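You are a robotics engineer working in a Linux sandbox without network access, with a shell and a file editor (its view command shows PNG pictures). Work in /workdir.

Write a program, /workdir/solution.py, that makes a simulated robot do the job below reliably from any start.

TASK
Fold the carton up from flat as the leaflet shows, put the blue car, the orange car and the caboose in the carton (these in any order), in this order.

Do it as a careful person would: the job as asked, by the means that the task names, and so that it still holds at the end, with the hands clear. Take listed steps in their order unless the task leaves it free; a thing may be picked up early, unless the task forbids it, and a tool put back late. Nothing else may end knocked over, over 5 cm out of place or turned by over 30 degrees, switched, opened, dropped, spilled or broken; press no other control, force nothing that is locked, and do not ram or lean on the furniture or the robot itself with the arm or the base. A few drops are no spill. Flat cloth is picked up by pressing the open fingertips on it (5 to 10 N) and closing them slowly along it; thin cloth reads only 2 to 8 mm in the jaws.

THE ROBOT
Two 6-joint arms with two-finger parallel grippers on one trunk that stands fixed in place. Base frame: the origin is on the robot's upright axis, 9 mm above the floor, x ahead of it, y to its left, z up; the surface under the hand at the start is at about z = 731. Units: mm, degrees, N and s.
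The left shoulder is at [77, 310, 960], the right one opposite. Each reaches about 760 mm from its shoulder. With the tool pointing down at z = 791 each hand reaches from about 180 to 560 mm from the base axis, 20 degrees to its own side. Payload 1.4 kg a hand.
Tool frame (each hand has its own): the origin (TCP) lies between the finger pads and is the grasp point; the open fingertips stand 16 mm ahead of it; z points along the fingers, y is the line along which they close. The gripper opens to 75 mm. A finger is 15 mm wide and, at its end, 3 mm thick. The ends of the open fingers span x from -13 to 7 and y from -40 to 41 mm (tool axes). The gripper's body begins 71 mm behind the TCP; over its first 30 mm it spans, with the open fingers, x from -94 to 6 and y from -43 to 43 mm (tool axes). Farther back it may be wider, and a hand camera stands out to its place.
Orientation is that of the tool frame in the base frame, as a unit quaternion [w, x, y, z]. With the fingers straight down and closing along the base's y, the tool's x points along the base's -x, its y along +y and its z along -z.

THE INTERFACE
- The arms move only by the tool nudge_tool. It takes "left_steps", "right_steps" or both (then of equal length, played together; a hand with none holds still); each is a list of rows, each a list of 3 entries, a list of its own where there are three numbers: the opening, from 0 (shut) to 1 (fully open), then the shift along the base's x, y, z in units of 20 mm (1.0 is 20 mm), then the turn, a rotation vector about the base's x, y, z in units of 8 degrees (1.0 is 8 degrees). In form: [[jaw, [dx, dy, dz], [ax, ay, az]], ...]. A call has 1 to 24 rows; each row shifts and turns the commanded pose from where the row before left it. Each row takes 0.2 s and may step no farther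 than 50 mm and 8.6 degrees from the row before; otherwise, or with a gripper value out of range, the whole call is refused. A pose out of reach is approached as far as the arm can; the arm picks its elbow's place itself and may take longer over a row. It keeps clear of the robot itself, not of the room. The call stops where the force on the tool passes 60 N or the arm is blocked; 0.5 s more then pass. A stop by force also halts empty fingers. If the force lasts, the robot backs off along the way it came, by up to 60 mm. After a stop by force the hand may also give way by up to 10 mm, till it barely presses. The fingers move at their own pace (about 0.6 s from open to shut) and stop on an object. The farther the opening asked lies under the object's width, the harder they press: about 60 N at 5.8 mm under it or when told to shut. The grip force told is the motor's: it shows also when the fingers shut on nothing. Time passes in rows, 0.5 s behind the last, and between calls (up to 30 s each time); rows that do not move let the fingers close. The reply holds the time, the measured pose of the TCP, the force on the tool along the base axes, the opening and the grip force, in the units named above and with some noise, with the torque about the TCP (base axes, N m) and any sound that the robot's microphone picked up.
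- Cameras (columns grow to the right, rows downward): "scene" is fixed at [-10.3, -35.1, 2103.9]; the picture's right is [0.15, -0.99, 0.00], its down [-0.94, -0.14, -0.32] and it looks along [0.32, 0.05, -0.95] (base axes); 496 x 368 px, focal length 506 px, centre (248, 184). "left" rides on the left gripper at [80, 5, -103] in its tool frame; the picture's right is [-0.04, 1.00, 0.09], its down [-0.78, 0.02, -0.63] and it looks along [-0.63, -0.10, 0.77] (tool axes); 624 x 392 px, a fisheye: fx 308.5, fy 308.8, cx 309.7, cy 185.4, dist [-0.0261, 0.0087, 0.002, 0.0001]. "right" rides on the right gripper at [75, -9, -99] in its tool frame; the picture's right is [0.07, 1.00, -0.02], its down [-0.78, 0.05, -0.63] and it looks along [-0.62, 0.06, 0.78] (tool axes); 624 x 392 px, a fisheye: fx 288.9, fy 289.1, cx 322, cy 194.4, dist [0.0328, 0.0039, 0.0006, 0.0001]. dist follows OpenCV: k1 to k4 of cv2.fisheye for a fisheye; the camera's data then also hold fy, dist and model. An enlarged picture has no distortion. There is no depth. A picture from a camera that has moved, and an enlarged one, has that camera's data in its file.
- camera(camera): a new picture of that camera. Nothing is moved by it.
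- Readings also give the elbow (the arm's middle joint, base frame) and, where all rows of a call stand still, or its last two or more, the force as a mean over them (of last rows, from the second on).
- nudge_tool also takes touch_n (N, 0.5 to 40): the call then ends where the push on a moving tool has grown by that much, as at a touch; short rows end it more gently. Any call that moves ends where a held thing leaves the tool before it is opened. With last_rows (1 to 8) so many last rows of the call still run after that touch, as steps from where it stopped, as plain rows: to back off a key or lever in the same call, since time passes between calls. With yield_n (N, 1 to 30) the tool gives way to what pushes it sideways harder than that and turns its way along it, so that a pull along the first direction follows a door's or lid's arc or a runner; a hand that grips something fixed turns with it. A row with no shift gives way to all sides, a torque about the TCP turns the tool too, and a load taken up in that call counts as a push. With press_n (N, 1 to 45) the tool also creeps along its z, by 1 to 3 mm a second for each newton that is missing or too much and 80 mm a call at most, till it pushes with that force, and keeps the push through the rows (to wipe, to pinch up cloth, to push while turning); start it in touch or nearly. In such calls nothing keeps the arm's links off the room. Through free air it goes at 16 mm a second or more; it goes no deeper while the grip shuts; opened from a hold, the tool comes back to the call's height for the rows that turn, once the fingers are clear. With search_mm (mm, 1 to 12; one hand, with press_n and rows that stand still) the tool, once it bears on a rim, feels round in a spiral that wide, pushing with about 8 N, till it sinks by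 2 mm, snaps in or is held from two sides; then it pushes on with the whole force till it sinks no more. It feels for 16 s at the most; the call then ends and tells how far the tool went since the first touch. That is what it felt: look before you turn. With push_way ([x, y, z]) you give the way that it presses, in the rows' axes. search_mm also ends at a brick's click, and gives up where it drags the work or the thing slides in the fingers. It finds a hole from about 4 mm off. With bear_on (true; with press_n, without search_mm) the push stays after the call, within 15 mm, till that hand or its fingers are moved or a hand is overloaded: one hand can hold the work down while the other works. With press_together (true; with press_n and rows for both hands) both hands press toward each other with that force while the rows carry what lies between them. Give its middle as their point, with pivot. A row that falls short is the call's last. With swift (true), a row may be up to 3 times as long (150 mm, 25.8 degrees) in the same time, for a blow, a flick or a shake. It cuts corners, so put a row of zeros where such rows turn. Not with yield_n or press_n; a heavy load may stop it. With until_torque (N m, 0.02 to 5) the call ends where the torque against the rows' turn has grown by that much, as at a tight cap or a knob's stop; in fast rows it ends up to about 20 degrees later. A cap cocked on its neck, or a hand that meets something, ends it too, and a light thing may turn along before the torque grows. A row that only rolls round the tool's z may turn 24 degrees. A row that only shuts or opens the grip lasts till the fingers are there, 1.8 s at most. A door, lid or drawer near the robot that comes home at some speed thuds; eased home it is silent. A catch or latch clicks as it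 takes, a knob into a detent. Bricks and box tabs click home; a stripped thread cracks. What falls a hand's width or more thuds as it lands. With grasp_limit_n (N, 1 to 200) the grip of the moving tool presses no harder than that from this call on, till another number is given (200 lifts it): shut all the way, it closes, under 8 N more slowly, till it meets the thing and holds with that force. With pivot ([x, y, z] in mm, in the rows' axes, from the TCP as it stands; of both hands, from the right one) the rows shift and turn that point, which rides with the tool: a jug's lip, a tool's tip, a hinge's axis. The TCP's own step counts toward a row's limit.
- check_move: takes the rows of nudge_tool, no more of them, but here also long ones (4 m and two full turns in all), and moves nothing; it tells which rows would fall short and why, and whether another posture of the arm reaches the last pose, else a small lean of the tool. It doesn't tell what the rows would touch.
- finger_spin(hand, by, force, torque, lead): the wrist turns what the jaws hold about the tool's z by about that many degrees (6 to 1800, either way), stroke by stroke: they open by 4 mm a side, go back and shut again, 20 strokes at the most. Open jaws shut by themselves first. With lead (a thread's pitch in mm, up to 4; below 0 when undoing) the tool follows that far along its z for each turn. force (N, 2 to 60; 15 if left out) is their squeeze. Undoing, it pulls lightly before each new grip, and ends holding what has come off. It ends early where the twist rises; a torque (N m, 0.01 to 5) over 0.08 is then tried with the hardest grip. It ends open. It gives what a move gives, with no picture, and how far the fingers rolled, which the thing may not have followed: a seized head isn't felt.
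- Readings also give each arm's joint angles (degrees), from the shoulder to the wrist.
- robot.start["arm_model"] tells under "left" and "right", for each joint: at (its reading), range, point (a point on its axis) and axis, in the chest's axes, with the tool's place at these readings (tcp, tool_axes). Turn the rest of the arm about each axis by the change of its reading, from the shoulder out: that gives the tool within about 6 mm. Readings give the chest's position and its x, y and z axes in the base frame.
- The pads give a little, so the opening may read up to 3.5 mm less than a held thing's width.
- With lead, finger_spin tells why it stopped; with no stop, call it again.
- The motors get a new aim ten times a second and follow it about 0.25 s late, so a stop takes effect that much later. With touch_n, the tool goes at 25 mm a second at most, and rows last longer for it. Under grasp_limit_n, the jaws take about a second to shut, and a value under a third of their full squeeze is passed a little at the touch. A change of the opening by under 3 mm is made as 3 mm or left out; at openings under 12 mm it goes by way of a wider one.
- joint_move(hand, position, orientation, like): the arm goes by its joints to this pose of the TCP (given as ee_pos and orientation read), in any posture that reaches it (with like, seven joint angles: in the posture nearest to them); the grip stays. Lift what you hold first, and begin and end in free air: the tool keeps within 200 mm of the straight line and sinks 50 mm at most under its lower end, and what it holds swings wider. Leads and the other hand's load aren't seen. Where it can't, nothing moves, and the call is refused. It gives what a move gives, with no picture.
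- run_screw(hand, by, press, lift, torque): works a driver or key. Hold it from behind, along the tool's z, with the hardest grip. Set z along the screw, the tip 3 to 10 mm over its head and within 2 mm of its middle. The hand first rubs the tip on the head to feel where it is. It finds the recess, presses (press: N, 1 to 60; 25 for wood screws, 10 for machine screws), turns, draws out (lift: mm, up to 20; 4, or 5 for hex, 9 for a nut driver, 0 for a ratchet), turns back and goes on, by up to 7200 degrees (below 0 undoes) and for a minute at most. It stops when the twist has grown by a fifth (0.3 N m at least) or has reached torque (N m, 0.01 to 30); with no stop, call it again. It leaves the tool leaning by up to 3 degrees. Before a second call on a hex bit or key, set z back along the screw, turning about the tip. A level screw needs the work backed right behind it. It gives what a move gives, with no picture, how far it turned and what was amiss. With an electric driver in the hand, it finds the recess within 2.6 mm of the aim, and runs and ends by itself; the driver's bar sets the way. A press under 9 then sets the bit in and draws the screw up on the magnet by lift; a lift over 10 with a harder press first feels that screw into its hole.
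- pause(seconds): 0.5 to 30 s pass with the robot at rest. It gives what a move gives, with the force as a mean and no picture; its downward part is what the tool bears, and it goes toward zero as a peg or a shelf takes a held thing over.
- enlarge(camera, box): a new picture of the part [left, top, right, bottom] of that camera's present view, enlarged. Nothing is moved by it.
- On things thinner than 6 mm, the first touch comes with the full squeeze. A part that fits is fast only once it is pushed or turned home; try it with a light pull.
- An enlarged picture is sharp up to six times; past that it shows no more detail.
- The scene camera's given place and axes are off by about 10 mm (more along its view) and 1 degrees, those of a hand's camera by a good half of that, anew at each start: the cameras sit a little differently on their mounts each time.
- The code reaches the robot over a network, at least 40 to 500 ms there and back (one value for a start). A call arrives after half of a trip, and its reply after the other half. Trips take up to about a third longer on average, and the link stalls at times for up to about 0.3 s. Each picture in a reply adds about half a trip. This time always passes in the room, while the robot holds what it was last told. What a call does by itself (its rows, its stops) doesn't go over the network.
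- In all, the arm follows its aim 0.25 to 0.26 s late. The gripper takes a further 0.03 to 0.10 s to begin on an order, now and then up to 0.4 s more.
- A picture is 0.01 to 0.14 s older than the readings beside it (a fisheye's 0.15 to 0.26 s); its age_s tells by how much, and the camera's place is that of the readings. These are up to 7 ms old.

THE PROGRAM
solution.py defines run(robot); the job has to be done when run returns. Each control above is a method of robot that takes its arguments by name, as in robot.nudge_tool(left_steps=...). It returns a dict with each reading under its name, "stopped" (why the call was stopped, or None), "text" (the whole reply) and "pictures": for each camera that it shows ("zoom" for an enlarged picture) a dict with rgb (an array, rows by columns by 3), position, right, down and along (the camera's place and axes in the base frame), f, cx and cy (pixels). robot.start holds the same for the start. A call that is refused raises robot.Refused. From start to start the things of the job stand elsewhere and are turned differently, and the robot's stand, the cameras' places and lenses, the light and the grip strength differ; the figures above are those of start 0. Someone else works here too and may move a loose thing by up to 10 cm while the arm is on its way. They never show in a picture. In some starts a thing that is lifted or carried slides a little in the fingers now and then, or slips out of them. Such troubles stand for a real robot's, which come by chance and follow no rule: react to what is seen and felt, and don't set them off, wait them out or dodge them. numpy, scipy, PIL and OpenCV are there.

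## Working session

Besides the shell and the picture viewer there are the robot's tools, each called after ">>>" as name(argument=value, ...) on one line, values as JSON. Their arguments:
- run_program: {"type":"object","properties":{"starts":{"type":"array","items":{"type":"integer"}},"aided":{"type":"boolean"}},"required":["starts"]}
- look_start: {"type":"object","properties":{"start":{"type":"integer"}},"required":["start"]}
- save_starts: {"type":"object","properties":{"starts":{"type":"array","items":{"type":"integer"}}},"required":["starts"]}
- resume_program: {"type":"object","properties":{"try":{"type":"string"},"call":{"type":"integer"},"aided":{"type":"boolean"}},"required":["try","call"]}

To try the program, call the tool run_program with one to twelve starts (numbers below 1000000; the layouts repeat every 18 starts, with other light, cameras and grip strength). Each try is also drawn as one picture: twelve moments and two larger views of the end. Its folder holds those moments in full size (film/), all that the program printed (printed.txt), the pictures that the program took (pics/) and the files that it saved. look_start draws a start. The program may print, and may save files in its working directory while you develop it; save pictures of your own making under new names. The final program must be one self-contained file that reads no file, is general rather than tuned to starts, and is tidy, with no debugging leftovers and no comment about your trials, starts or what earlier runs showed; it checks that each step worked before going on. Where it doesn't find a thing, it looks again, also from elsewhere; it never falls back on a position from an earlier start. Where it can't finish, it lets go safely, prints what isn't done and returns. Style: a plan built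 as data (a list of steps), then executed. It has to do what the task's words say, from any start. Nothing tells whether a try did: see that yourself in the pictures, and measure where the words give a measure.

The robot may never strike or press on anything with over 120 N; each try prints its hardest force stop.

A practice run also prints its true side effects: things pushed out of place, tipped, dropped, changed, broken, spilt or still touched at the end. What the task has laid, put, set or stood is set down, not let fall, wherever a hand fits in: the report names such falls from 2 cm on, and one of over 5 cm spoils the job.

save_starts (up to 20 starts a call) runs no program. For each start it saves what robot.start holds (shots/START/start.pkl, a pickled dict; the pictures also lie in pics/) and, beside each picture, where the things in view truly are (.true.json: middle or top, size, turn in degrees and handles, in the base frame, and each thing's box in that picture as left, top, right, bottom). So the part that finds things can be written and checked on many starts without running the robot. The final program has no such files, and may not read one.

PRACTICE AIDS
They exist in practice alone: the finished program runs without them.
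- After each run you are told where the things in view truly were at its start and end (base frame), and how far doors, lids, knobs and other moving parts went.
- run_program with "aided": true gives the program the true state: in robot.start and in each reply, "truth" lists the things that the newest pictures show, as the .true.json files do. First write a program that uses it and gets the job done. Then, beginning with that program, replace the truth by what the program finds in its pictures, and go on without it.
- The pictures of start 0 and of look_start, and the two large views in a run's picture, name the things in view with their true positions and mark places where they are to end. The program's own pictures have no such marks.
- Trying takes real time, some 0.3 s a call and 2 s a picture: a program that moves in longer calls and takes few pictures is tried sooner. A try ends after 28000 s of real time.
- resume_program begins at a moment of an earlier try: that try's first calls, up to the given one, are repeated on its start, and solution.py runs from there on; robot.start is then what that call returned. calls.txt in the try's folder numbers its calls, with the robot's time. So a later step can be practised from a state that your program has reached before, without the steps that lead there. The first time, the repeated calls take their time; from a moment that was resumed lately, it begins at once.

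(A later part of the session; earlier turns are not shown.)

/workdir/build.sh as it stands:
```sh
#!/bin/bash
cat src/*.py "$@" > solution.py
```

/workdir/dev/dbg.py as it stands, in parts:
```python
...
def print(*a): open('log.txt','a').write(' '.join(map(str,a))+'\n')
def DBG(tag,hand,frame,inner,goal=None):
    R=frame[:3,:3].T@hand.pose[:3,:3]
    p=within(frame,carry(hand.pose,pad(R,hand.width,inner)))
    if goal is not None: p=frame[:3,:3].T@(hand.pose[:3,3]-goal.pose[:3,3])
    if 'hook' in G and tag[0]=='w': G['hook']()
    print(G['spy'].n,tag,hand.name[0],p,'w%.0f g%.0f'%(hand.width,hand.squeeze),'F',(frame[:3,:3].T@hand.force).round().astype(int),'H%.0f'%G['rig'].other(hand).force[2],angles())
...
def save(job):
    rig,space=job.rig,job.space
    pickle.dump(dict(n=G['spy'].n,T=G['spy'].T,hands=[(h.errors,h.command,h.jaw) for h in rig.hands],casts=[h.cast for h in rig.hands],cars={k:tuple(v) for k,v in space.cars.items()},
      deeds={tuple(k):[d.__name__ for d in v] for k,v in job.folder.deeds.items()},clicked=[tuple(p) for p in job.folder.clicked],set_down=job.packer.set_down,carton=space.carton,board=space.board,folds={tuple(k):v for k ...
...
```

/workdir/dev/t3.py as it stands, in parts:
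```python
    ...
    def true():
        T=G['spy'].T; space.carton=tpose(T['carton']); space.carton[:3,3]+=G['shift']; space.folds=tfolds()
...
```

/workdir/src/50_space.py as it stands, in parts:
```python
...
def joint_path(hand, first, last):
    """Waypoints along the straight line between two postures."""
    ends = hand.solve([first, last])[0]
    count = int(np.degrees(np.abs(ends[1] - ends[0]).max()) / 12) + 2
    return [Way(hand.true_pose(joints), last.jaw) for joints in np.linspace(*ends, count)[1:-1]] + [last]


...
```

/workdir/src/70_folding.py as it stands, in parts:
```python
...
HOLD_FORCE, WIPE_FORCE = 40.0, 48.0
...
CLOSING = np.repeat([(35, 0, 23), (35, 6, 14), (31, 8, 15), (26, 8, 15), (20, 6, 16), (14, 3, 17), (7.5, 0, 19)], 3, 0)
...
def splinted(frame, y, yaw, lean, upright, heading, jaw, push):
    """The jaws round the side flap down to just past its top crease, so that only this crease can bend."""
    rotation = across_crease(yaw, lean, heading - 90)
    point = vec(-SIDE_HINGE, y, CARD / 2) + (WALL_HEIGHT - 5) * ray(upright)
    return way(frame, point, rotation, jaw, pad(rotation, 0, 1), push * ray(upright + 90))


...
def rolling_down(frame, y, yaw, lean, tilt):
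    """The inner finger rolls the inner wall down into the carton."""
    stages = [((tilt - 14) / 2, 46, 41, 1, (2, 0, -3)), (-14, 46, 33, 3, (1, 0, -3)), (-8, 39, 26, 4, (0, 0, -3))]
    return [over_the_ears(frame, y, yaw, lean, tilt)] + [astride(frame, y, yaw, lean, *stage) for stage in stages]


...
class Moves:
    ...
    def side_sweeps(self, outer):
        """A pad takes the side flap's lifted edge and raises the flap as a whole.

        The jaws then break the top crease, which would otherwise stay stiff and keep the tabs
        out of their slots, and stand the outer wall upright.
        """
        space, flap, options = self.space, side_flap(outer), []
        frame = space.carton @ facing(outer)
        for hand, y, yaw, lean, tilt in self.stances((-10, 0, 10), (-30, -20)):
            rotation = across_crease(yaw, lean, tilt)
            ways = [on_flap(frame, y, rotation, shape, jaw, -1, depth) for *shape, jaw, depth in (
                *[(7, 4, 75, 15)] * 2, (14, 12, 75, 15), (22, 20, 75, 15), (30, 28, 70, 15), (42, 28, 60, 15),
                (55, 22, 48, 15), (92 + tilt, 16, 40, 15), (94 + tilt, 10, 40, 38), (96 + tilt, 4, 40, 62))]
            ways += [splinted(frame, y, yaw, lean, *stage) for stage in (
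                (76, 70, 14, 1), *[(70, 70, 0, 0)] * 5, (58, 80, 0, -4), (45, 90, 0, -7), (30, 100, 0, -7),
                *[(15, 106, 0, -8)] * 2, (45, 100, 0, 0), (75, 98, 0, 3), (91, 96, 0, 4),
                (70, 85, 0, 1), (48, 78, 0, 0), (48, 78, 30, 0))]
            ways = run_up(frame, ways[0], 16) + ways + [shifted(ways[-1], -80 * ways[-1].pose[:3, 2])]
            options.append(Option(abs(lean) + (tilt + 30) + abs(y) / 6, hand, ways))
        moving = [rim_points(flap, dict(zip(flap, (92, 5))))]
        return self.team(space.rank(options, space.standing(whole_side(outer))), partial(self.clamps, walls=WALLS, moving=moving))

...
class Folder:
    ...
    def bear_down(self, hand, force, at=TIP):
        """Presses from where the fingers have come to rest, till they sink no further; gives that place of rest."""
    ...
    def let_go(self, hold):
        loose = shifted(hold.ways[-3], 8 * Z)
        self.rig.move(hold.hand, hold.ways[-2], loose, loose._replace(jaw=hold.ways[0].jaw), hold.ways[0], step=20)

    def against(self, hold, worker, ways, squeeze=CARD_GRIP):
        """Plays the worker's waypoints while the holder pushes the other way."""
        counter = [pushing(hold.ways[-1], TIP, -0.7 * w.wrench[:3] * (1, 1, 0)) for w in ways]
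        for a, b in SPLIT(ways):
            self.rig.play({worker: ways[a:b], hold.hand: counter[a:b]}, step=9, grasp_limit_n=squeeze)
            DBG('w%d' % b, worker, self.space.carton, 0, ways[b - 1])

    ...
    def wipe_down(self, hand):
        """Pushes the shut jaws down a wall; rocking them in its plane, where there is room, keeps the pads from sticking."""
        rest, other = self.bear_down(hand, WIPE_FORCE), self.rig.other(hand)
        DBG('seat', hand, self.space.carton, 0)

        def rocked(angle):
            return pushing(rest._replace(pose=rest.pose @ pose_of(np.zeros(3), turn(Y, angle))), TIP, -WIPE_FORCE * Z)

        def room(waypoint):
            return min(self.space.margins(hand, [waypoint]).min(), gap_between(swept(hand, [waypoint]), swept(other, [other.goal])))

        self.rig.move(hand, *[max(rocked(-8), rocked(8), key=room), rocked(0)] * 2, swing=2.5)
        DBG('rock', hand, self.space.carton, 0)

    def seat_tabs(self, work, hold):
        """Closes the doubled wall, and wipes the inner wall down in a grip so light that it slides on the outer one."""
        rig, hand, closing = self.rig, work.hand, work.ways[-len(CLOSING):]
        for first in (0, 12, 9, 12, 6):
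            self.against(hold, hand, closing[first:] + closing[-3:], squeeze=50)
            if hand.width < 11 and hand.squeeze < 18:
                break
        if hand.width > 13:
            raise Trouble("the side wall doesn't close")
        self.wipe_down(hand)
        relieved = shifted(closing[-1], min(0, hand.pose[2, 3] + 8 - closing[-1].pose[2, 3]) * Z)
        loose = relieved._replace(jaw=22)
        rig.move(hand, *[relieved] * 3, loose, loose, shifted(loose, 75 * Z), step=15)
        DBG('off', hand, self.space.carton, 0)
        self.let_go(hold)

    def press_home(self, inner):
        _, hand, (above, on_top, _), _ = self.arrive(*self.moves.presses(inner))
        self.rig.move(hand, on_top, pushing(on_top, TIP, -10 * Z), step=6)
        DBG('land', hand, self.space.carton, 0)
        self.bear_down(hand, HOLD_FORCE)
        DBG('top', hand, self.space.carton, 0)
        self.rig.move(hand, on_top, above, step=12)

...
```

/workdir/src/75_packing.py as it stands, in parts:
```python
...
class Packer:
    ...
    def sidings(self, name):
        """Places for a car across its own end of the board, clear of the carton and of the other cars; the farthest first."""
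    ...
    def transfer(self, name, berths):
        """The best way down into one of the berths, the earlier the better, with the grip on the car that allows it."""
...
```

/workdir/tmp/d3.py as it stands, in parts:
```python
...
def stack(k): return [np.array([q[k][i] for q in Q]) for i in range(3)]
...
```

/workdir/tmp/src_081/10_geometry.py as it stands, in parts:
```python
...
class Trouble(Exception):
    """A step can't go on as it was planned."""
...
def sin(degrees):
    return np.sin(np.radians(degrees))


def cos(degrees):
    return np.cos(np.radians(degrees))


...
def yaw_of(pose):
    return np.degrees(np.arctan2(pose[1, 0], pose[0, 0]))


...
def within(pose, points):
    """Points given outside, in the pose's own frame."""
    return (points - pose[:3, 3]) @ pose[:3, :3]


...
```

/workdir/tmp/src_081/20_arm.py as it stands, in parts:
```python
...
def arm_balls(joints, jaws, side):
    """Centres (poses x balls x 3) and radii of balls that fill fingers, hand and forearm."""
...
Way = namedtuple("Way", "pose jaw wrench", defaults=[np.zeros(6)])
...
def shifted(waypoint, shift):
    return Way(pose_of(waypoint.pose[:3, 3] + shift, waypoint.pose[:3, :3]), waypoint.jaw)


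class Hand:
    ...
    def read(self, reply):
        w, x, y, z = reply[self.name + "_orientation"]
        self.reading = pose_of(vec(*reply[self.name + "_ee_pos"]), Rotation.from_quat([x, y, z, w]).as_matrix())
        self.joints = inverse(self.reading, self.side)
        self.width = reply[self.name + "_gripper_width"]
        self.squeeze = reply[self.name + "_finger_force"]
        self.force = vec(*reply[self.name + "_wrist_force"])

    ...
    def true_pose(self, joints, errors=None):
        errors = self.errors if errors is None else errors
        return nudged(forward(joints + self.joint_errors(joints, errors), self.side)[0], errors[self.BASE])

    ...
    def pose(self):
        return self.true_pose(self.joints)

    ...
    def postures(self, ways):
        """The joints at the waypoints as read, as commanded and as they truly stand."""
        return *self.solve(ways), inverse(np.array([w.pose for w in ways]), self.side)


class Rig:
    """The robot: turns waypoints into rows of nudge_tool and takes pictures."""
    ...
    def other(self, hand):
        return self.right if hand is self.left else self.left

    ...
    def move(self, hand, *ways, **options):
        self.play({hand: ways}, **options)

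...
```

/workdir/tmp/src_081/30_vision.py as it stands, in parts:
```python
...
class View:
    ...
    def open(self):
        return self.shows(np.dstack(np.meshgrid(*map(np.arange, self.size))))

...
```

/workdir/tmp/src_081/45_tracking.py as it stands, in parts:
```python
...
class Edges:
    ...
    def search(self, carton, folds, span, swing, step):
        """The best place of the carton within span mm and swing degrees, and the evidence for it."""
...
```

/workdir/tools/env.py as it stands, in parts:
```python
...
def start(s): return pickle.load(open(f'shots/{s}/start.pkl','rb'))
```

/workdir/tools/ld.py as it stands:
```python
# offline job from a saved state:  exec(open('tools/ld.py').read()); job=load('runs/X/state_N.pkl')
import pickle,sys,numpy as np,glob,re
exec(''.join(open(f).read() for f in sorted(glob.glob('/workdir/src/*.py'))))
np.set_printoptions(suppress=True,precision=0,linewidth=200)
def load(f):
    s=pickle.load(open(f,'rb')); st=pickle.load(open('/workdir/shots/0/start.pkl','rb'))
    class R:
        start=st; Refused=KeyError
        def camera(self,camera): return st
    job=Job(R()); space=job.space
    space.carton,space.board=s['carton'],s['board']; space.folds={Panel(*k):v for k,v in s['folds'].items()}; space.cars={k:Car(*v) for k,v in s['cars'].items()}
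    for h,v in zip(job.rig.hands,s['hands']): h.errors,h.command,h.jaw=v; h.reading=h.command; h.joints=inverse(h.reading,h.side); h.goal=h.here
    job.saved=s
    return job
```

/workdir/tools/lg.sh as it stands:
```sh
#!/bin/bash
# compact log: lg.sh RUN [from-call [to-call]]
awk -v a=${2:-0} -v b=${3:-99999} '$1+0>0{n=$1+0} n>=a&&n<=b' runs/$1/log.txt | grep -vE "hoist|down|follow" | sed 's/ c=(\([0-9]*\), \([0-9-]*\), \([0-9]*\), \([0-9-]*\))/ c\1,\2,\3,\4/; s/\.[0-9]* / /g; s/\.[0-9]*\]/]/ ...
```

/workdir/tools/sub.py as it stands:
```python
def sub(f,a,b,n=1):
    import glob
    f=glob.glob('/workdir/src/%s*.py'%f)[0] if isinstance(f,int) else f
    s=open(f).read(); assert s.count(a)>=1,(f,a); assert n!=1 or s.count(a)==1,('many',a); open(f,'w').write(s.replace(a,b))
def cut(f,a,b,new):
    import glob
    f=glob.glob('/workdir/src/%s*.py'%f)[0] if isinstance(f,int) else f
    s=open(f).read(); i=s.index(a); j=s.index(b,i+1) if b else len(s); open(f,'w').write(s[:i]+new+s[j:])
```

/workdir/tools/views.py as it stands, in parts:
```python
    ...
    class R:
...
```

```bash
cd /workdir && cat > tools/rolls.py <<'EOF'
import sys,re,glob
for r in sys.argv[1:]:
  for d in sorted(glob.glob('runs/%s*'%r)):
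    try: L=open(d+'/log.txt').read().split('\n')
    except: continue
    now={}; side=None; out=[]
    for l in L:
        if l.startswith('=='):
            if len(out)>2: print(d[5:8]+d[14:],side,' '.join(out))
            out=[]; p=l.split(); side={'1':'l','-1':'r'}[p[3]] if p[1]=='inner' else None
        if 'LOOK' in l:
            for k in list(now): now[k]='?'
        for k,v in re.findall(r'(\w+)=(-?\d+)',l): now[k]=v
        if not side: continue
        p=l.split()
        if 'click' in l and 'heard' in l: out.append('CK')
        if len(p)>2 and re.match(r'under|w\d+|seat|rock',p[1]):
            e=re.search(r'\[(.*?)\] w(\d+) g(\d+)',l)
            out.append('%s:%s/%s/%s'%(p[1][0] if p[1][0]!='w' else p[1],now.get(side+'ow'),now.get(side+'wt'),now.get(side+'iw'))+('[%s w%s]'%(','.join(e[1].split()[1:]),e[2]) if p[1] in('w4',) else ''))
EOF
python3 tools/rolls.py 082 091 | cut -c1-200
```

```text
08221 l u:37/50/2 w12:90/65/6 w4:90/96/32[-5.4,6.2 w39] w24:90/68/112 w12:90/67/113 s:90/73/107 CK r:90/81/100
08221 r u:0/85/? w7:22/70/3 w4:25/80/3[-33.9,-5. w44] w24:32/98/3 w12:32/97/3 w15:30/100/3 w12:29/99/3 w18:27/102/3 s:26/102/3 r:25/101/3
08221 l u:51/44/? w7:88/39/51 w4:92/23/71[-11.3,19.3 w51]
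08221 l u:51/?/? w7:90/26/57 w4:92/15/73[-12.8,24.1 w52]
08221 r u:-4/88/4 w7:16/70/4 w4:18/80/4[-38.8,-5.7 w40] w24:20/105/0 w12:19/106/-2 w15:6/112/-18 w12:5/115/-21 w18:4/117/-22 s:0/108/-12 r:0/93/5
08221 l u:44/34/? w7:90/24/57 w4:92/14/74[-11.2,24.2 w51]
08223 l u:36/42/8 w12:92/58/12 w4:90/100/42[-6.8,1.6 w39] w24:90/65/114 w12:90/67/113 w15:90/64/115 w12:90/66/114 w18:90/65/115 s:90/65/115 r:90/77/104
08223 r u:39/46/1 w12:90/67/5 w4:90/100/29[5.,5.5 w39] CK w24:90/78/103 w12:90/75/105 w15:90/72/108 w12:90/71/109 w18:90/71/109 s:90/71/109 CK r:90/80/100
08225 r u:35/50/1 w12:85/72/5 w4:90/70/65[8.9,4.8 w38] w24:90/74/106 w12:90/74/106 w15:90/72/108 w12:90/73/107 w18:90/73/107 s:90/73/107 CK r:90/82/99
08225 l u:37/51/1 w12:90/71/5 w4:90/100/33[-4.5,2.2 w38] CK w24:90/79/102 w12:90/78/102 w15:90/77/103 w12:90/75/105 w18:90/74/106 s:90/74/106 r:90/76/104
08230 r u:38/46/1 w12:88/66/5 w4:90/99/29[4.8,6.1 w38] w24:90/69/111 s:90/79/101 r:90/79/101
08230 l u:36/50/2 w12:82/72/6 w4:90/91/39[-5.1,4.2 w39] w24:90/69/111 w12:90/69/111 s:90/79/102 r:90/79/102
08232 l u:27/63/3 w12:90/71/5 w4:90/97/37[-4.,6.3 w37] w24:90/76/104 CK s:90/81/100 r:90/81/100
08232 r u:28/60/4 w12:86/70/6 w4:90/100/32[3.3,3.6 w38] w24:90/69/111 w12:90/69/111 w15:90/74/106 w12:90/76/105 w18:90/77/103 s:90/78/102 CK r:90/82/99
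08234 l u:36/50/3 w12:89/58/5 w4:90/96/28[-5.,6.7 w39] w24:90/69/111 w12:90/66/114 w15:90/68/112 CK s:90/81/99 r:90/82/98
08234 r u:26/59/3 w12:90/66/5 w4:90/100/34[6.4,1.4 w41] w24:90/66/113 w12:90/67/113 w15:90/65/115 w12:90/65/115 w18:90/68/112 s:90/72/108 CK r:90/81/99
09137 l u:39/46/2 w12:90/64/7 w4:90/69/69[-4.8,1.7 w38] w24:90/61/118 s:90/68/112 r:90/67/113
09137 r u:39/48/2 w12:89/67/6 w4:90/100/34[6.1,3.4 w39] w24:90/69/111 CK s:90/86/94 r:90/89/92
09137 l u:47/?/? w12:90/?/65 w4:86/54/85[-1.8,1. w39] w24:90/60/119 w12:90/61/119 CK s:90/80/100 r:90/80/101
09139 r u:39/46/3 w12:90/65/6 w4:90/70/66[4.2,3. w39] w24:90/63/117 s:90/68/112 r:90/68/112
09139 l u:36/49/1 w12:90/69/5 w4:95/47/34[-7.7,24.7 w41]
09139 r u:50/38/63 w12:90/21/64 w4:92/40/64[3.9,16.1 w41]
09150 l u:35/53/1 w12:90/67/4 w4:90/100/30[-6.3,6.5 w38] w24:90/66/114 s:90/80/101 CK r:90/82/99
09150 r u:9/?/? w12:42/118/-3 w4:24/144/7[-13.8,1.6 w39] w24:10/157/12 s:0/154/26 r:0/154/26
09150 r u:5/155/22 w12:90/134/17 w4:82/133/16[-0.5,-1.1 w38] w24:89/70/112 w12:87/71/112 s:87/71/112 r:88/71/112
09150 r u:48/94/? CK w12:88/94/? w4:77/94/?[-1.7,-2.1 w39] w24:88/92/89 w12:88/90/91 w15:88/87/94 w12:88/84/97 w18:88/85/96 s:88/86/96 r:89/92/89
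09151 l u:37/49/2 w12:89/66/5 w4:90/99/32[-6.,4.4 w39] w24:90/68/112 w12:90/70/110 CK s:90/82/98 r:90/82/98
09151 r u:33/52/4 w12:86/61/6 w4:90/100/24[7.1,4.8 w40] w24:90/69/111 w12:90/66/114 w15:90/69/111 CK s:90/82/98 r:90/82/98
09153 r u:37/50/1 w12:87/66/4 w4:90/100/28[9.,5. w39] w24:90/68/112 w12:90/76/105 w15:90/79/102 CK w12:90/80/100 w18:90/79/101 s:90/80/100 r:90/84/96
09153 l u:37/52/2 w12:90/74/7 w4:90/100/34[-2.4,4.5 w38] w24:90/73/107 w12:90/75/106 CK w15:90/75/106 w12:90/73/107 w18:90/74/106 s:90/74/106 r:90/81/99
```

```bash
cd /workdir && for r in runs/082* runs/091*; do grep -B2 -A1 -h " seat " $r/log.txt | grep -E "seat|rock|click" | sed -E 's/ H-?[0-9]+.*//; s/.*click.*/CK/' | tr '\n' ' ' | sed -E 's/ +/ /g; s/[0-9]+ seat (.) \[ ?-?[0-9]+ +-?[0-9]+ +/\n  \1 z/g; s/[0-9]+ rock . \[ ?-?[0-9]+ +-?[0-9]+ +/ | z/g; s/F \[ ?-?[0-9]+ +-?[0-9]+ +/F/g; s/\]//g' | sed "1s/^/${r:14} /"; echo; done | sed -E 's/[0-9]+ seat (.) \[[^F]*? (-?[0-9.]+) ?w/\n\1 z\2 w/g' | cut -c1-160
```

```text
21 
l z9.6 w9 g19 F33 CK 
r z5.8 w38 g53 F33 468 rock r [ -21.7 -138.5 4.5 w38 g49 F31 
r z-2.6 w16 g40 F48 563 rock r [ -29.9 -154.9 -3.8 w15 g37 F45 
23 
l z7.5 w9 g32 F31 458 rock l [ -2.8 104.9 7.  w9 g34 F28 
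r z4.2 w9 g36 F33 CK 
25 
r z-2.9 w9 g37 F35 CK 
l z9.6 w9 g34 F31 482 rock l [ -2.1 107.5 9.4 w9 g35 F31 
30 
r z-8.3 w9 g15 F37 384 rock r [ -2.3 -109.2 -8.3 w9 g16 F36 
l z-3.3 w9 g11 F37 417 rock l [ 2. 110.1 -3.7 w9 g10 F39 
32 CK 
l z-7.6 w9 g16 F38 453 rock l [ -5.7 103.2 -8.  w9 g16 F39 
r z2.9 w9 g31 F32 CK 
34 CK 
l z8.5 w9 g16 F30 481 rock l [ 2. 105.7 7.6 w9 g17 F30 
r z2.9 w9 g30 F45 CK 
37 
l z-4.7 w9 g11 F31 417 rock l [ 4.2 105.9 -4.9 w9 g12 F32 CK 
r z3.9 w9 g15 F32 453 rock r [ 6.8 -109.1 0.9 w9 g15 F30 CK 498 seat l [ 5.9 108.3 -2.  w9 g10 F30 499 rock l [ 7.7 107.6 -2.5 w9 g9 F28 
39 
r z-9.4 w9 g17 F39 465 rock r [ -25.5 -111.9 -10.9 w9 g17 F35 

50 
l z3.8 w9 g19 F33 CK 
r z-6.1 w7 g0 F36 549 rock r [ -5.1 -114.7 -6.1 w7 g0 F36 
r z-10.2 w7 g2 F43 581 rock r [ -0.9 -114.7 -10.6 w8 g4 F44 
r z0.9 w8 g25 F31 615 rock r [ -2.5 -112.9 -1.  w9 g26 F31 
51 CK 
l z-9.2 w9 g12 F38 433 rock l [ -2. 105.9 -9.2 w9 g12 F40 CK 
r z-6.3 w9 g9 F33 485 rock r [ -3. -110. -6. w9 g9 F32 
53 
r z-3.7 w9 g27 F34 534 rock r [ -35.3 -110.1 -6.1 w9 g28 F29 
l z5.9 w9 g20 F31 570 rock l [ -0.4 107. 5.3 w9 g22 F29 
```

```bash
cd /workdir && cat > tmp/e.py <<'EOF'
exec(open('tools/sub.py').read())
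sub(70,'''    """The inner finger rolls the inner wall down into the carton."""
    stages = [((tilt - 14) / 2, 46, 41, 1, (2, 0, -3)), (-14''','''    """The inner finger rolls the inner wall down into the carton, at first from near the top crease so that this one yields."""
    stages = [((tilt - 18) / 2, 30, 43, 0, (2, 0, -5)), (-14''')
sub(70,'''        self.rig.move(hand, *[max(rocked(-8), rocked(8), key=room), rocked(0)] * 2, swing=2.5)
        DBG('rock', hand, self.space.carton, 0)
''','''        self.rig.move(hand, *[max(rocked(-8), rocked(8), key=room), rocked(0)] * 2, swing=2.5)
        DBG('rock', hand, self.space.carton, 0)
        self.rig.move(hand, *[shifted(start, min(0, hand.pose[2, 3] + 8 - start.pose[2, 3]) * Z)] * 3, step=15)
''')
sub(70,'''        rest, other = self.bear_down(hand, WIPE_FORCE), self.rig.other(hand)
''','''        start, rest, other = hand.goal, self.bear_down(hand, WIPE_FORCE), self.rig.other(hand)
''')
cut(70,'''    def seat_tabs(''','''    def press_home''','''    def seat_tabs(self, work, hold):
        """Closes the doubled wall and wipes the inner wall down, in a grip so light that it slides, then in a firmer one."""
        rig, hand, closing, clicks = self.rig, work.hand, work.ways[-len(CLOSING):], self.rig.clicks
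        for first in (0, 12, 9, 12, 6):
            self.against(hold, hand, closing[first:] + closing[-3:], squeeze=50)
            if hand.width < 11 and hand.squeeze < 18:
                break
        if hand.width > 13:
            raise Trouble("the side wall doesn't close")
        self.wipe_down(hand)
        for squeeze in (24, 36):
            if rig.clicks == clicks and hand.squeeze < squeeze - 5:
                self.against(hold, hand, closing[12:] + [closing[-1]._replace(jaw=0)] * 6, squeeze)
                self.wipe_down(hand)
        loose = hand.goal._replace(jaw=22)
        rig.move(hand, loose, loose, shifted(loose, 75 * Z), step=15)
        DBG('off', hand, self.space.carton, 0)
        self.let_go(hold)

''')
EOF
python3 tmp/e.py; tools/lg.sh 091_start50 143 305 | cut -c1-150; tools/lg.sh 091_start50 398 424 | cut -c1-150
```

```text
146 hover l sh0 [ 0 0 -1 ] [0 0 0]
150 close l [-157 34 -6] w73 g9 F [-4 1 33] H0 
151 tilt l [-121 32 17] w48 g0 F [-1 -1 33] H0 
152 rel l [-136 28 73] w75 g0 F [ 1 0 -3] H-1 c481,43,748,-100
159 t262 r215 c39 LOOK 0 0 0 0 0 0 0 0 0 0 err 0 0 0 0 0 0 0 0 0 0 | -2 0 0
== wall 1 0 33 sb0
163 hover r sh0 [-1 0 1] [-0 0 -0]
167 close r [-136 69 -21] w72 g12 F [ 7 2 37] H-0 c481,42,748,-100
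168 tilt r [-117 67 15] w68 g6 F [-2 9 51] H-1 bw=42
169 rel r [-140 61 80] w75 g0 F [ 0 1 -4] H-1 bw=18 c476,42,748,-101
176 t308 r270 c52 LOOK 0 18 0 0 0 0 0 0 0 0 err 0 0 0 1 0 1 0 0 1 1 | -1 1 0
== wall 1 0 32 sb0
180 hover r sh0 [-1 0 1] [-0 -0 -0]
184 close r [-132 96 -16] w67 g11 F [ 3 3 33] H-2 
185 tilt r [-112 95 17] w61 g20 F [-1 3 43] H-2 bw=60
186 rel r [-139 88 84] w75 g0 F [ 1 0 -3] H-2 bw=29 c464,43,748,-102
193 t354 r316 c65 LOOK 0 29 0 0 0 0 0 0 0 0 err -1 -1 1 1 -2 1 -1 0 1 2 | -1 -1 0
== wall 1 0 30 sb0
197 hover l sh0 [ 1 -1 0] [ 0 0 -0]
201 hold l [-2 4 -7] w0 g0 F [-2 0 31] H-0 
205 hover r sh0 [-1 -0 1] [ 0 0 -0]
209 w21 r [-0 -0 -8] w54 g0 F [ 0 1 -4] H31 bw=70 rbe=-1
217 t414 r387 c82 LOOK 0 70 0 -1 0 -1 0 0 0 0 err -1 2 0 1 1 0 -1 0 1 2 | -2 1 0
== wall -1 0 18 sb1
221 hover r sh0 [-5 1 1] [-0 -0 0]
225 grip r [1 2 5] w2 g31 F [-2 -3 2] H-1 bw=88 c469,46,751,-103
226 haul r [ 0 0 -2] w2 g31 F [5 3 1] H-1 bw=89 lfe=1 c422,38,749,-91
234 t468 r449 c104 LOOK 0 70 1 -1 0 -1 0 0 0 0 err -1 -1 0 1 1 1 0 -1 2 1 | -2 2 0
238 hover r sh0 [-2 1 0] [-0 -0 0 ]
242 close r [-144 -67 -9] w68 g11 F [-4 2 36] H-2 c423,38,748,-91
243 tilt r [-125 -66 28] w65 g12 F [-1 6 36] H-2 fw=41
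244 rel r [-129 -58 73 ] w74 g0 F [ 1 1 -4] H-1 fw=17 c424,39,748,-91
251 t502 r477 c108 LOOK 17 70 1 -1 0 -1 0 0 0 0 err 1 -1 0 0 0 1 -1 0 1 2 | -2 0 0
== wall -1 0 25 sb1
255 hover l sh0 [-2 1 0] [0 0 0]
257 grip l [ 0 0 -3] w2 g32 F [ 4 -1 0] H-1 bw=89 c425,37,749,-91
258 haul l [-1 -0 -9] w2 g32 F [ 8 -1 -1] H1 bw=88 c406,149,750,-89
266 t561 r721 c283 LOOK 17 70 0 -1 0 -1 0 0 0 0 err 0 -1 0 1 0 1 0 -1 1 2 | -1 0 0
270 hover l sh0 [ 0 -0 -0] [-0 0 0 ]
274 close l [-146 59 -1] w63 g12 F [-7 3 46] H-2 c407,149,748,-89
275 tilt l [-125 57 32] w60 g20 F [-1 0 41] H-2 fw=56
276 rel l [-131 57 76] w74 g0 F [ 1 1 -2] H-3 fw=25 c415,149,748,-89
283 t594 r755 c290 LOOK 25 70 0 -1 0 -1 0 0 0 0 err 0 0 0 1 0 0 0 0 0 0 | -1 1 0
== wall -1 0 12 sb1
287 hover r sh0 [-1 -1 -2 ] [-0 0 0]
291 hold r [ -6 -10 -16] w0 g0 F [ 3 3 27] H2 bw=69
295 hover l sh0 [-0 1 -0] [-0 -0 0]
297 w21 l [ 2 -1 -1] w55 g0 F [ 1 2 -4] H28 fw=72 lfe=-5 rfe=-5
305 t656 r823 c308 LOOK 72 69 -5 -1 -5 -1 0 0 0 0 err 0 0 0 0 0 1 -1 -1 2 2 | -2 1 0
== ear -1 1 11 sb0
401 hover l sh0 [-0 -2 0] [-0 0 0]
404 hold l [ 5 -1 -1 ] w5 g5 F [ 1 -1 19] H-0 fw=88 lbe=75 c420,147,748,-90
408 hover r sh0 [-3 1 0] [0 0 0]
411 under r [-1 0 0] w75 g0 F [-7 -4 3] H-4 c414,151,769,-90
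 ! 415 stopped in row 10 (right hand): the held thing left the tool; the commanded pose is now the measured one
416 w27 r [ 2 1 -3] w30 g0 F [ 0 1 -4] H24 low=0 riw=3 row=7 rwt=71
424 t916 r1149 c357 LOOK 73 58 84 75 81 81 7 0 0 75 err 0 0 0 0 0 0 1 0 1 1 | -1 0 0
== outer 0 1 10 sb0
```

```bash
cd /workdir && cat > tmp/e.py <<'EOF'
exec(open('tools/sub.py').read())
sub(70,'''                (55, 22, 48, 15), (92 + tilt, 16, 40, 15), (94 + tilt, 10, 40, 38), (96 + tilt, 4, 40, 62))]
            ways += [splinted(frame, y, yaw, lean, *stage) for stage in (
                (76, 70, 14, 1), *[''','''                (55, 24, 48, 16), (70, 24, 40, 19), *[(90, 24, 40, 22)] * 2)]
            around = splinted(frame, y, yaw, lean, 58, 90 + tilt, 70, 0)
            ways += [shifted(around, -42 * around.pose[:3, 2]), around]
            ways += [splinted(frame, y, yaw, lean, *stage) for stage in (
                (70, 70, 40, 1), *[''')
EOF
python3 tmp/e.py; tools/lg.sh 091_start40 109 140 | cut -c1-250; tools/lg.sh 091_start40 372 398 | cut -c1-200;  grep CHECK runs/091_start40/log.txt | cut -c1-330 | sed -n '1p;5p;8p;12p'
```

```text
109 found bl[3 0 -2 y0 r0 L+0] or[1 2 -2 y0 r0 L+0] ca[-1 -5 -10 y0 r0 L+3]
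== blue car 0 sb0
117 located bl[3 -1 -2 y0 r0 L+0]
125 at car r [ 0 -0 0] w66 g0 F [-3 2 2] H1 c268,178,746,-59
126 grip r [ 2 -1 -1] w35 g12 F [ 1 -1 2] H3 
 ! 129 the right forearm leant on something, up to 23 N
 ! 130 the right forearm leant on something, up to 46 N
 ! 130 stopped in row 7 (right hand): the arm was blocked (forearm on something outside); the commanded pose is now the measu
While trying to clear the flat carton of cars: stopped in row 7 (right hand): the arm was blocked (forearm on something outsi
 ! 131 the right forearm leant on something, up to 10 N
 ! 132 the right forearm leant on something, up to 7 N
 ! 133 the right forearm leant on something, up to 18 N
 ! 135 the right forearm leant on something, up to 7 N
 ! 137 the right forearm leant on something, up to 7 N
140 t196 r175 c36 LOOK 0 0 0 0 0 0 0 0 0 0 err -1 -1 4 1 1 1 0 0 1 1 | -1 -1 0
! off bl(-24 116 10 y16 r0 L+0)
== wall 1 0 53 sb0
378 located or[1 1 -2 y0 r0 L+0]
386 at car r [ 0 0 -0] w66 g0 F [ 2 -1 2] H-1 
387 grip r [-1 2 -0] w40 g14 F [-2 -2 2] H-2 
 ! 390 the right forearm leant on something, up to 32 N
 ! 391 the right forearm leant on something, up to 47 N
 ! 391 stopped in row 5 (right hand): the arm was blocked (forearm on something outside); the commanded pose is now the measu
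While trying to fold the four ears in: stopped in row 5 (right hand): the arm was blocked (forearm on something outside); the
 ! 393 the right forearm leant on something, up to 10 N
 ! 395 the right forearm leant on something, up to 15 N
398 t752 r827 c208 LOOK 58 57 -3 -4 83 76 0 0 0 0 err 0 0 0 1 0 0 1 0 0 -2 | -1 0 0
! off or(14 48 19 y40 r0 L+0)
== ear 1 1 inf sb0
  ! 467 CHECK 9 l left hand would fall short: row 7, 8, 9 (row 7: the arm would meet the robot's body; short by 3.0 mm and 0.0 degrees; no clear posture reaches the last pose from here)
  ! 484 CHECK 13 l left hand would fall short: row 12, 13 (row 12: the arm would meet the robot's body; short by 25.0 mm and 0.0 degrees; no clear posture reaches the last pose from here)
  ! 500 CHECK 13 l left hand would fall short: row 12, 13 (row 12: the arm would meet the robot's body; short by 25.0 mm and 0.0 degrees; no clear posture reaches the last pose from here)
  ! 523 CHECK 14 l left hand would fall short: row 13, 14 (row 13: the arm would meet the robot's body; short by 25.0 mm and 0.0 degrees; no clear posture reaches the last pose from here)
```

View /workdir/runs/091_start40/film.png

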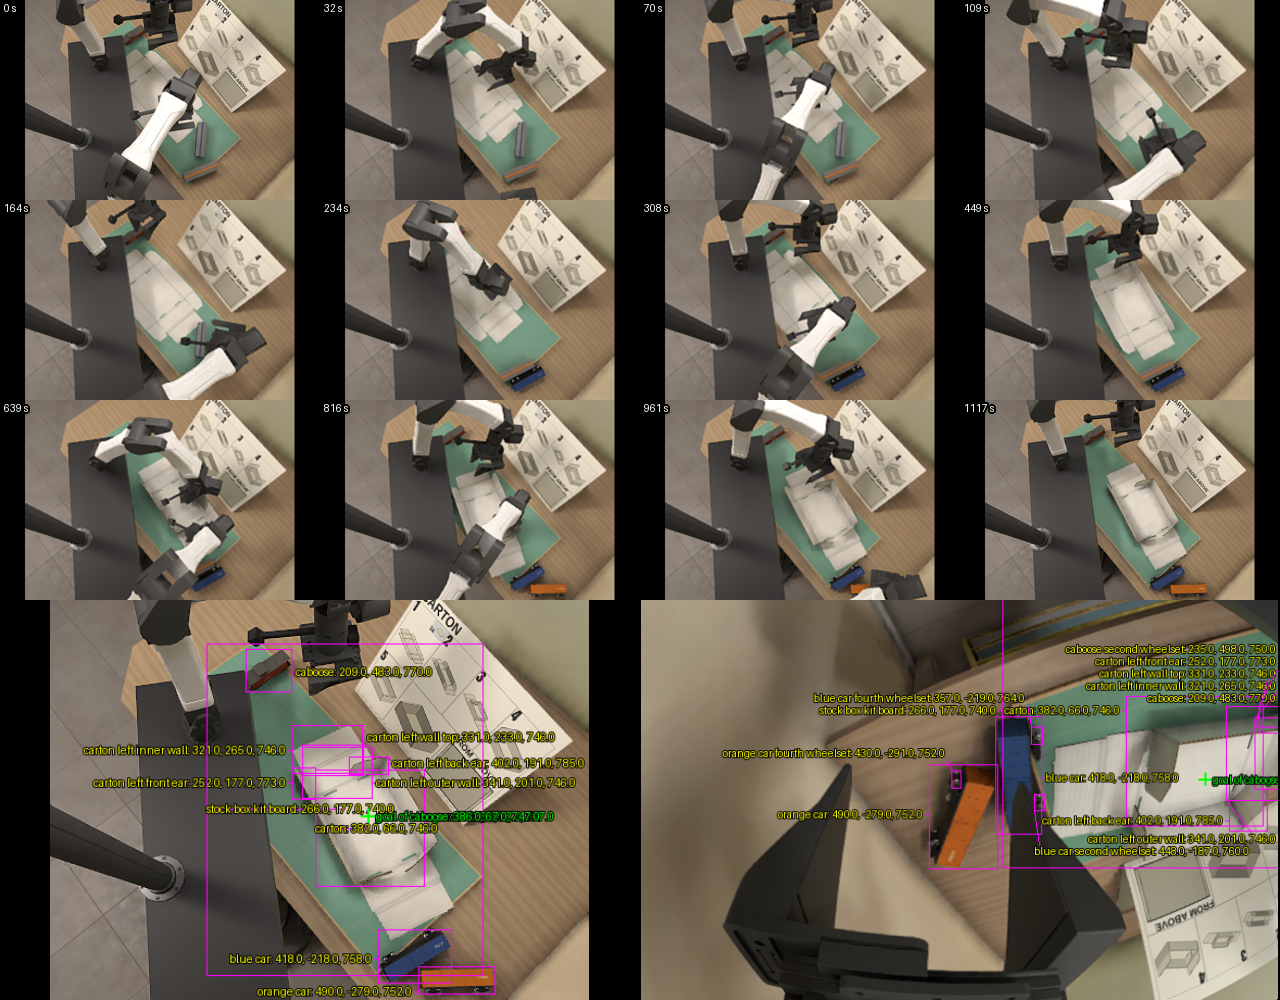

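```bash
cd /workdir; grep -n "TABLE_MIDDLE" src/*.py | head -3; python3 - <<'EOF'
from PIL import Image
ims=[Image.open('shots/%d/pics/000_scene.png'%s) for s in (4,0,15,3)]
W=Image.new('RGB',(992,736))
for k,i in enumerate(ims): W.paste(i,(496*(k%2),368*(k//2)))
W.save('tmp/v.png')
import json,numpy as np
for s in range(18):
    T={}
    for c in('scene','left','right'):
        j=json.load(open('shots/%d/pics/000_%s.true.json'%(s,c)))
        for t in (j if isinstance(j,list) else j.get('things',j)): T[t['name']]=t
    b=T['stock box kit board']; l=T.get('stock box leaflet')
    a=np.radians(b['yaw']+90); R=np.array([[np.cos(a),np.sin(a)],[-np.sin(a),np.cos(a)]])
    print(s,b['yaw'],l and (R@(np.array(l['centre'][:2])-b['centre'][:2])).round(),l and l['yaw'],[n for n in T if not n.startswith(('carton','blue','orange','caboose','stock'))])
EOF
sed -n '128,131p;389,392p' runs/091_start40/calls.txt | cut -c1-150
```

```text
src/60_eyes.py:3:TABLE_MIDDLE = level_pose(400, 50, 750, 0)
src/60_eyes.py:132:        overhead = sight_blank(self.rig.scene_view(), TABLE_MIDDLE, *anywhere)
src/60_eyes.py:135:            space.carton = level_pose(*seen[:2, 3], TABLE_MIDDLE[2, 3], yaw_of(seen))
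0 -82.0 None None []
1 -82.0 None None []
2 -75.0 [294.  -2.] -80.0 []
3 -75.0 None None []
4 -59.0 None None []
5 -79.0 None None []
6 -93.0 None None []
7 -89.0 None None []
8 -102.0 None None []
9 -89.0 None None []
10 -91.0 None None []
11 -122.0 None None []
12 -82.0 None None []
13 -81.0 None None []
14 -84.0 None None []
15 -99.0 None None []
16 -76.0 None None []
17 -84.0 None None []
128 182.1 s check_move
129 184.3 s nudge_tool
130 186.3 s nudge_tool
131 187.3 s nudge_tool
389 742.3 s check_move
390 744.1 s nudge_tool
391 745.7 s nudge_tool
392 746.0 s check_move
```

View /workdir/tmp/v.png

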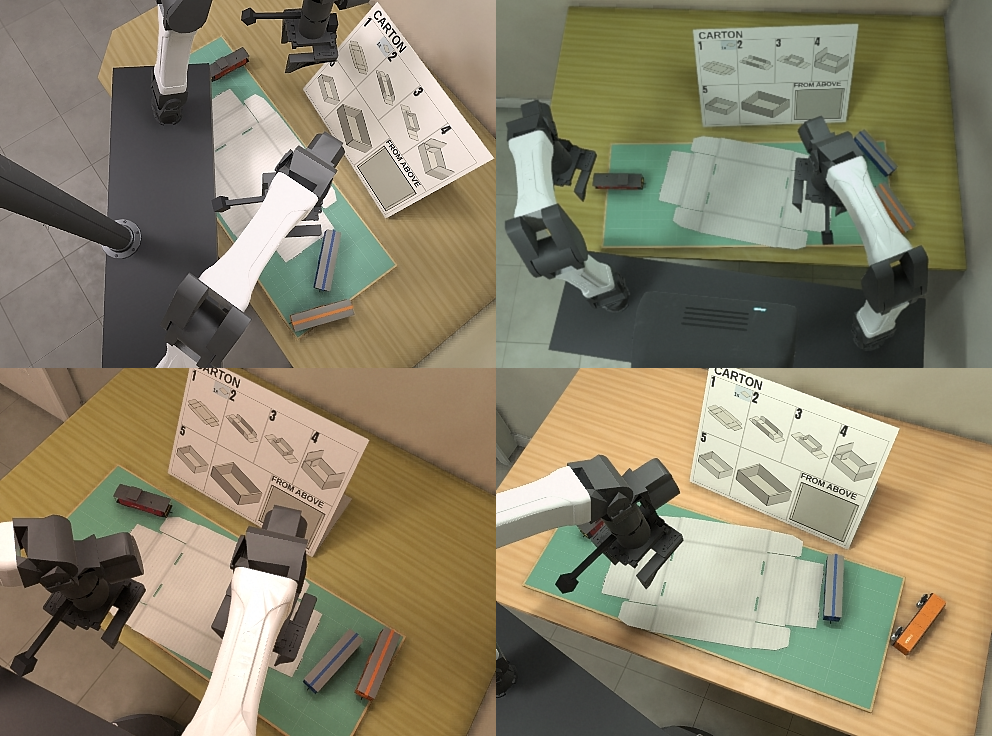

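```bash
cd /workdir && ls runs/091_start40/state_* | head -30 | tr '\n' ' '; cat > tmp/b.py <<'EOF'
exec(open('tools/ld.py').read())
job=load('runs/091_start40/state_109.pkl'); sp=job.space; pk=job.packer
print(sp.board[:3,3],yaw_of(sp.board))
d=pk.transfer('blue car',pk.sidings('blue car')); h=d.hand
for w in d.ways:
    j=h.postures([w])[2]; c,r=arm_balls(j,[0],h.side)
    print(within(sp.board,w.pose[:3,3]),w.pose[:3,2]*100,np.degrees(j[0])); print(np.c_[within(sp.board,c[0]),c[0],r][-7:])
EOF
python3 tmp/b.py | head -30; ls runs/091_start40/pics | head -80 | tr '\n' ' '
```

```text
runs/091_start40/state_109.pkl runs/091_start40/state_140.pkl runs/091_start40/state_159.pkl runs/091_start40/state_179.pkl runs/091_start40/state_202.pkl runs/091_start40/state_227.pkl runs/091_start40/state_245.pkl runs/091_start40/state_260.pkl runs/091_start40/state_277.pkl runs/091_start40/state_297.pkl runs/091_start40/state_320.pkl runs/091_start40/state_345.pkl runs/091_start40/state_370.pkl runs/091_start40/state_398.pkl runs/091_start40/state_415.pkl runs/091_start40/state_441.pkl runs/091_start40/state_459.pkl runs/091_start40/state_548.pkl runs/091_start40/state_563.pkl runs/091_start40/state_644.pkl runs/091_start40/state_661.pkl runs/091_start40/state_742.pkl [318.  80. 743.] 30.521503628362456
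[ -83. -440.  124.] [   0.    0. -100.] [ -2.  43.  71.  66.  -0. -33.]
[[  19. -477.  301.  576. -321. 1044.   40.]
 [ -39. -440.  364.  508. -319. 1107.   51.]
 [ -80. -413.  373.  458. -316. 1116.   36.]
 [-122. -386.  383.  409. -314. 1126.   33.]
 [-163. -359.  392.  359. -312. 1135.   33.]
 [-205. -332.  401.  310. -310. 1144.   36.]
 [-247. -305.  410.  260. -308. 1153.   58.]]
[ -83. -440.   58.] [   0.    0. -100.] [ -2.  48.  79.  54.  -0. -33.]
[[  19. -477.  235.  576. -321.  978.   40.]
 [ -39. -440.  298.  508. -319. 1041.   51.]
 [ -78. -415.  318.  461. -317. 1061.   36.]
 [-117. -389.  337.  415. -315. 1080.   33.]
 [-156. -364.  356.  368. -313. 1099.   33.]
 [-195. -339.  375.  322. -311. 1119.   36.]
 [-234. -313.  395.  275. -309. 1138.   58.]]
[ -89. -440.   36.] [   0.    0. -100.] [ -3.  49.  82.  49.  -0. -33.]
[[  12. -477.  213.  571. -325.  956.   40.]
 [ -44. -440.  276.  503. -322. 1019.   51.]
 [ -82. -415.  299.  458. -319. 1042.   36.]
 [-120. -391.  322.  413. -317. 1065.   33.]
 [-157. -366.  345.  368. -315. 1088.   33.]
 [-195. -341.  368.  323. -313. 1111.   36.]
 [-232. -317.  391.  278. -311. 1134.   58.]]
000_left.json 000_left.png 000_right.json 000_right.png 000_scene.json 000_scene.png 001_left.json 001_left.png 002_right.json 002_right.png 003_scene.json 003_scene.png 010_left.json 010_left.png 015_left.json 015_left.png 020_left.json 020_left.png 025_left.json 025_left.png 030_left.json 030_left.png 034_left.json 034_left.png 042_right.json 042_right.png 048_right.json 048_right.png 054_right.json 054_right.png 059_right.json 059_right.png 064_right.json 064_right.png 068_left.json 068_left.png 073_left.json 073_left.png 078_right.json 078_right.png 083_right.json 083_right.png 088_left.json 088_left.png 092_left.json 092_left.png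 097_right.json 097_right.png 102_right.json 102_right.png 107_left.json 107_left.png 111_left.json 111_left.png 116_right.json 116_right.png 121_right.json 121_right.png 126_left.json 126_left.png 130_left.json 130_left.png 135_right.json 135_right.png 139_right.json 139_right.png 144_right.json 144_right.png 164_left.json 164_left.png 166_right.json 166_right.png 173_left.json 173_left.png 186_left.json 186_left.png 188_right.json 188_right.png 195_left.json 195_left.png 
```

```bash
cd /workdir && cat > tmp/b.py <<'EOF'
import json,numpy as np
from PIL import Image,ImageDraw
W=Image.new('RGB',(6*200,3*170))
for s in range(18):
    T={}
    for c in('scene','left','right'):
        j=json.load(open('shots/%d/pics/000_%s.true.json'%(s,c)))
        for t in (j if isinstance(j,list) else j.get('things',j)): T[t['name']]=t
    b=T['stock box kit board']; a=np.radians(b['yaw']+90); R=np.array([[np.cos(a),-np.sin(a),0],[np.sin(a),np.cos(a),0],[0,0,1]])
    c=json.load(open('shots/%d/pics/000_scene.json'%s)); im=np.array(Image.open('shots/%d/pics/000_scene.png'%s).convert('RGB'))
    X,Y=np.meshgrid(np.linspace(340,-340,170),np.linspace(-350,-750,200),indexing='ij')
    P=np.stack([X,Y,0*X-4],-1)@R.T+b['centre']-np.array(c['position']); z=P@c['along']; u=(P@c['right']/z*c['f']+c['cx']).round().astype(int); v=(P@c['down']/z*c['f']+c['cy']).round().astype(int)
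    ok=(u>=0)&(u<496)&(v>=0)&(v<368); o=im[v.clip(0,367),u.clip(0,495)]*ok[...,None]; o[::4,25::50]=(255,0,0)
    W.paste(Image.fromarray(o.astype('uint8')),(200*(s%6),170*(s//6)))
W.save('tmp/v.png')
EOF
python3 tmp/b.py
```

```text
(no output)
```

View /workdir/tmp/v.png

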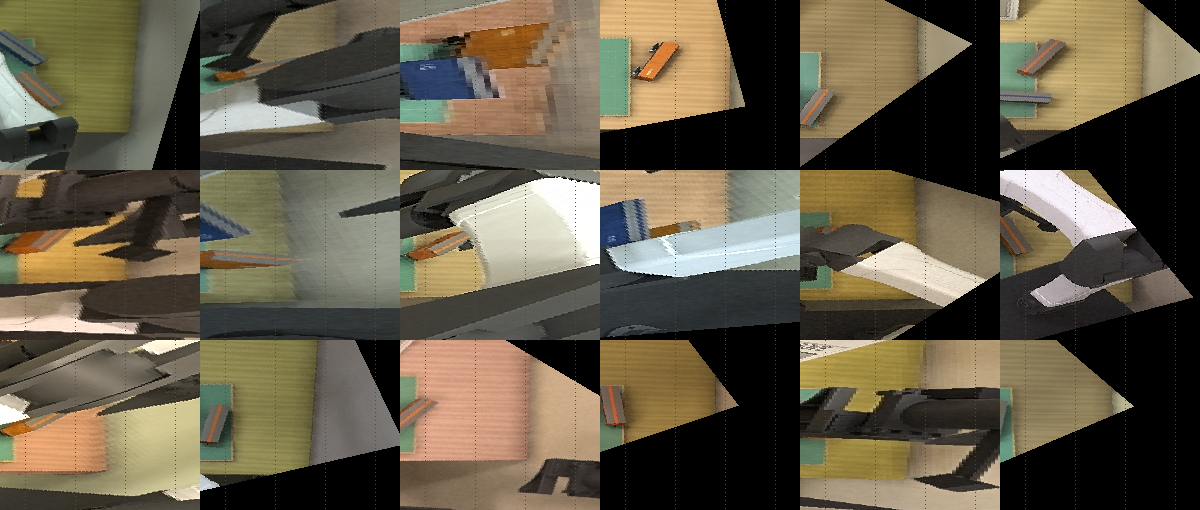

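```bash
cd /workdir && cat > dev/q.py <<'EOF'
def run(robot):
    rig=Rig(robot); h=rig.right
    for j in ([20,-10,90,30,0,0],[-20,-35,100,20,0,0],[-45,-45,100,10,0,0]):
        w=Way(h.true_pose(np.radians(j)),75)
        try: rig.move(h,*joint_path(h,h.here,w))
        except Trouble as e: print(e)
        robot.camera(camera='right')
EOF
./build.sh dev/q.py
```

```text
(no output)
```

>>> run_program(starts=[40], aided=true)

```text
start 40: the program ran to its end; ended at 7 s after 6 calls; force stops 0; side effects: none; picture: runs/092_start40/film.png
truly, at the start (base frame, mm): carton middle [268.0, 178.0, 746.0], turned -59.0 degrees; blue car middle [422.0, -67.0, 769.0], turned -108.0 degrees; carton inside top [272.0, 180.0, 747.0], turned -59.0 degrees; orange car middle [394.0, -191.0, 770.0], turned -169.0 degrees; caboose middle [209.0, 483.0, 770.0], turned -151.0 degrees; carton right front ear middle [247.0, -3.0, 746.0], turned to 0.0 degrees (shut 90.0, open 0.0); carton right outer wall middle [341.0, 56.0, 746.0], turned to 0.0 degrees (shut 90.0, open 0.0); carton right wall top middle [358.0, 27.0, 746.0], turned to 0.0 degrees (shut 90.0, open 0.0); carton right inner wall middle [375.0, -1.0, 746.0], turned to 0.0 degrees (shut 90.0, open 0.0); carton front wall middle [172.0, 120.0, 746.0], turned to 0.0 degrees (shut 90.0, open 0.0); stock box kit board middle [266.0, 177.0, 740.0], turned -59.0 degrees; carton left back ear middle [289.0, 359.0, 746.0], turned to 0.0 degrees (shut 90.0, open 0.0); carton left outer wall middle [195.0, 299.0, 746.0], turned to 0.0 degrees (shut 90.0, open 0.0); carton left wall top middle [178.0, 328.0, 746.0], turned to -0.0 degrees (shut 90.0, open 0.0); carton right back ear middle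 [437.0, 111.0, 746.0], turned to 0.1 degrees (shut 90.0, open 0.0); carton back wall middle [364.0, 235.0, 746.0], turned to -0.0 degrees (shut 90.0, open 0.0)
truly, at the end (base frame, mm): carton middle [268.0, 178.0, 746.0], turned -59.0 degrees; blue car middle [422.0, -67.0, 769.0], turned -108.0 degrees; carton inside top [272.0, 180.0, 747.0], turned -59.0 degrees; orange car middle [394.0, -191.0, 770.0], turned -169.0 degrees; caboose middle [209.0, 483.0, 770.0], turned -151.0 degrees; carton left back ear middle [289.0, 359.0, 746.0], turned to 0.0 degrees (shut 90.0, open 0.0); carton left outer wall middle [195.0, 299.0, 746.0], turned to 0.0 degrees (shut 90.0, open 0.0); carton left wall top middle [178.0, 328.0, 746.0], turned to -0.0 degrees (shut 90.0, open 0.0); carton back wall middle [364.0, 235.0, 746.0], turned to -0.0 degrees (shut 90.0, open 0.0); carton left inner wall middle [161.0, 357.0, 746.0], turned to -0.0 degrees (shut 90.0, open 0.0); stock box kit board middle [266.0, 177.0, 740.0], turned -59.0 degrees; carton front wall middle [172.0, 120.0, 746.0], turned to 0.0 degrees (shut 90.0, open 0.0); carton right outer wall middle [341.0, 56.0, 746.0], turned to 0.0 degrees (shut 90.0, open 0.0); carton right back ear middle [437.0, 111.0, 746.0], turned to 0.1 degrees (shut 90.0, open 0.0); stock box leaflet middle [591.0, 262.0, 868.0], turned -65.0 degrees; carton right wall top middle [358.0, 27.0, 746.0], turned to 0.0 degrees (shut 90.0, open 0.0)
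truly, parts that move: carton right front ear turns from 90 (shut) to 0 (open) degrees: 0 at the start, 0 to 0 on the way, 0 at the end; carton right outer wall turns from 90 (shut) to 0 (open) degrees: 0 at the start, 0 to 0 on the way, 0 at the end; carton right wall top turns from 90 (shut) to 0 (open) degrees: 0 at the start, 0 to 0 on the way, 0 at the end; carton right inner wall turns from 90 (shut) to 0 (open) degrees: 0 at the start, 0 to 0 on the way, 0 at the end; carton front wall turns from 90 (shut) to 0 (open) degrees: 0 at the start, 0 to 0 on the way, 0 at the end; carton left back ear turns from 90 (shut) to 0 (open) degrees: 0 at the start, 0 to 0 on the way, 0 at the end; carton left outer wall turns from 90 (shut) to 0 (open) degrees: 0 at the start, 0 to 0 on the way, 0 at the end; carton left wall top turns from 90 (shut) to 0 (open) degrees: -0 at the start, -0 to -0 on the way, -0 at the end
```

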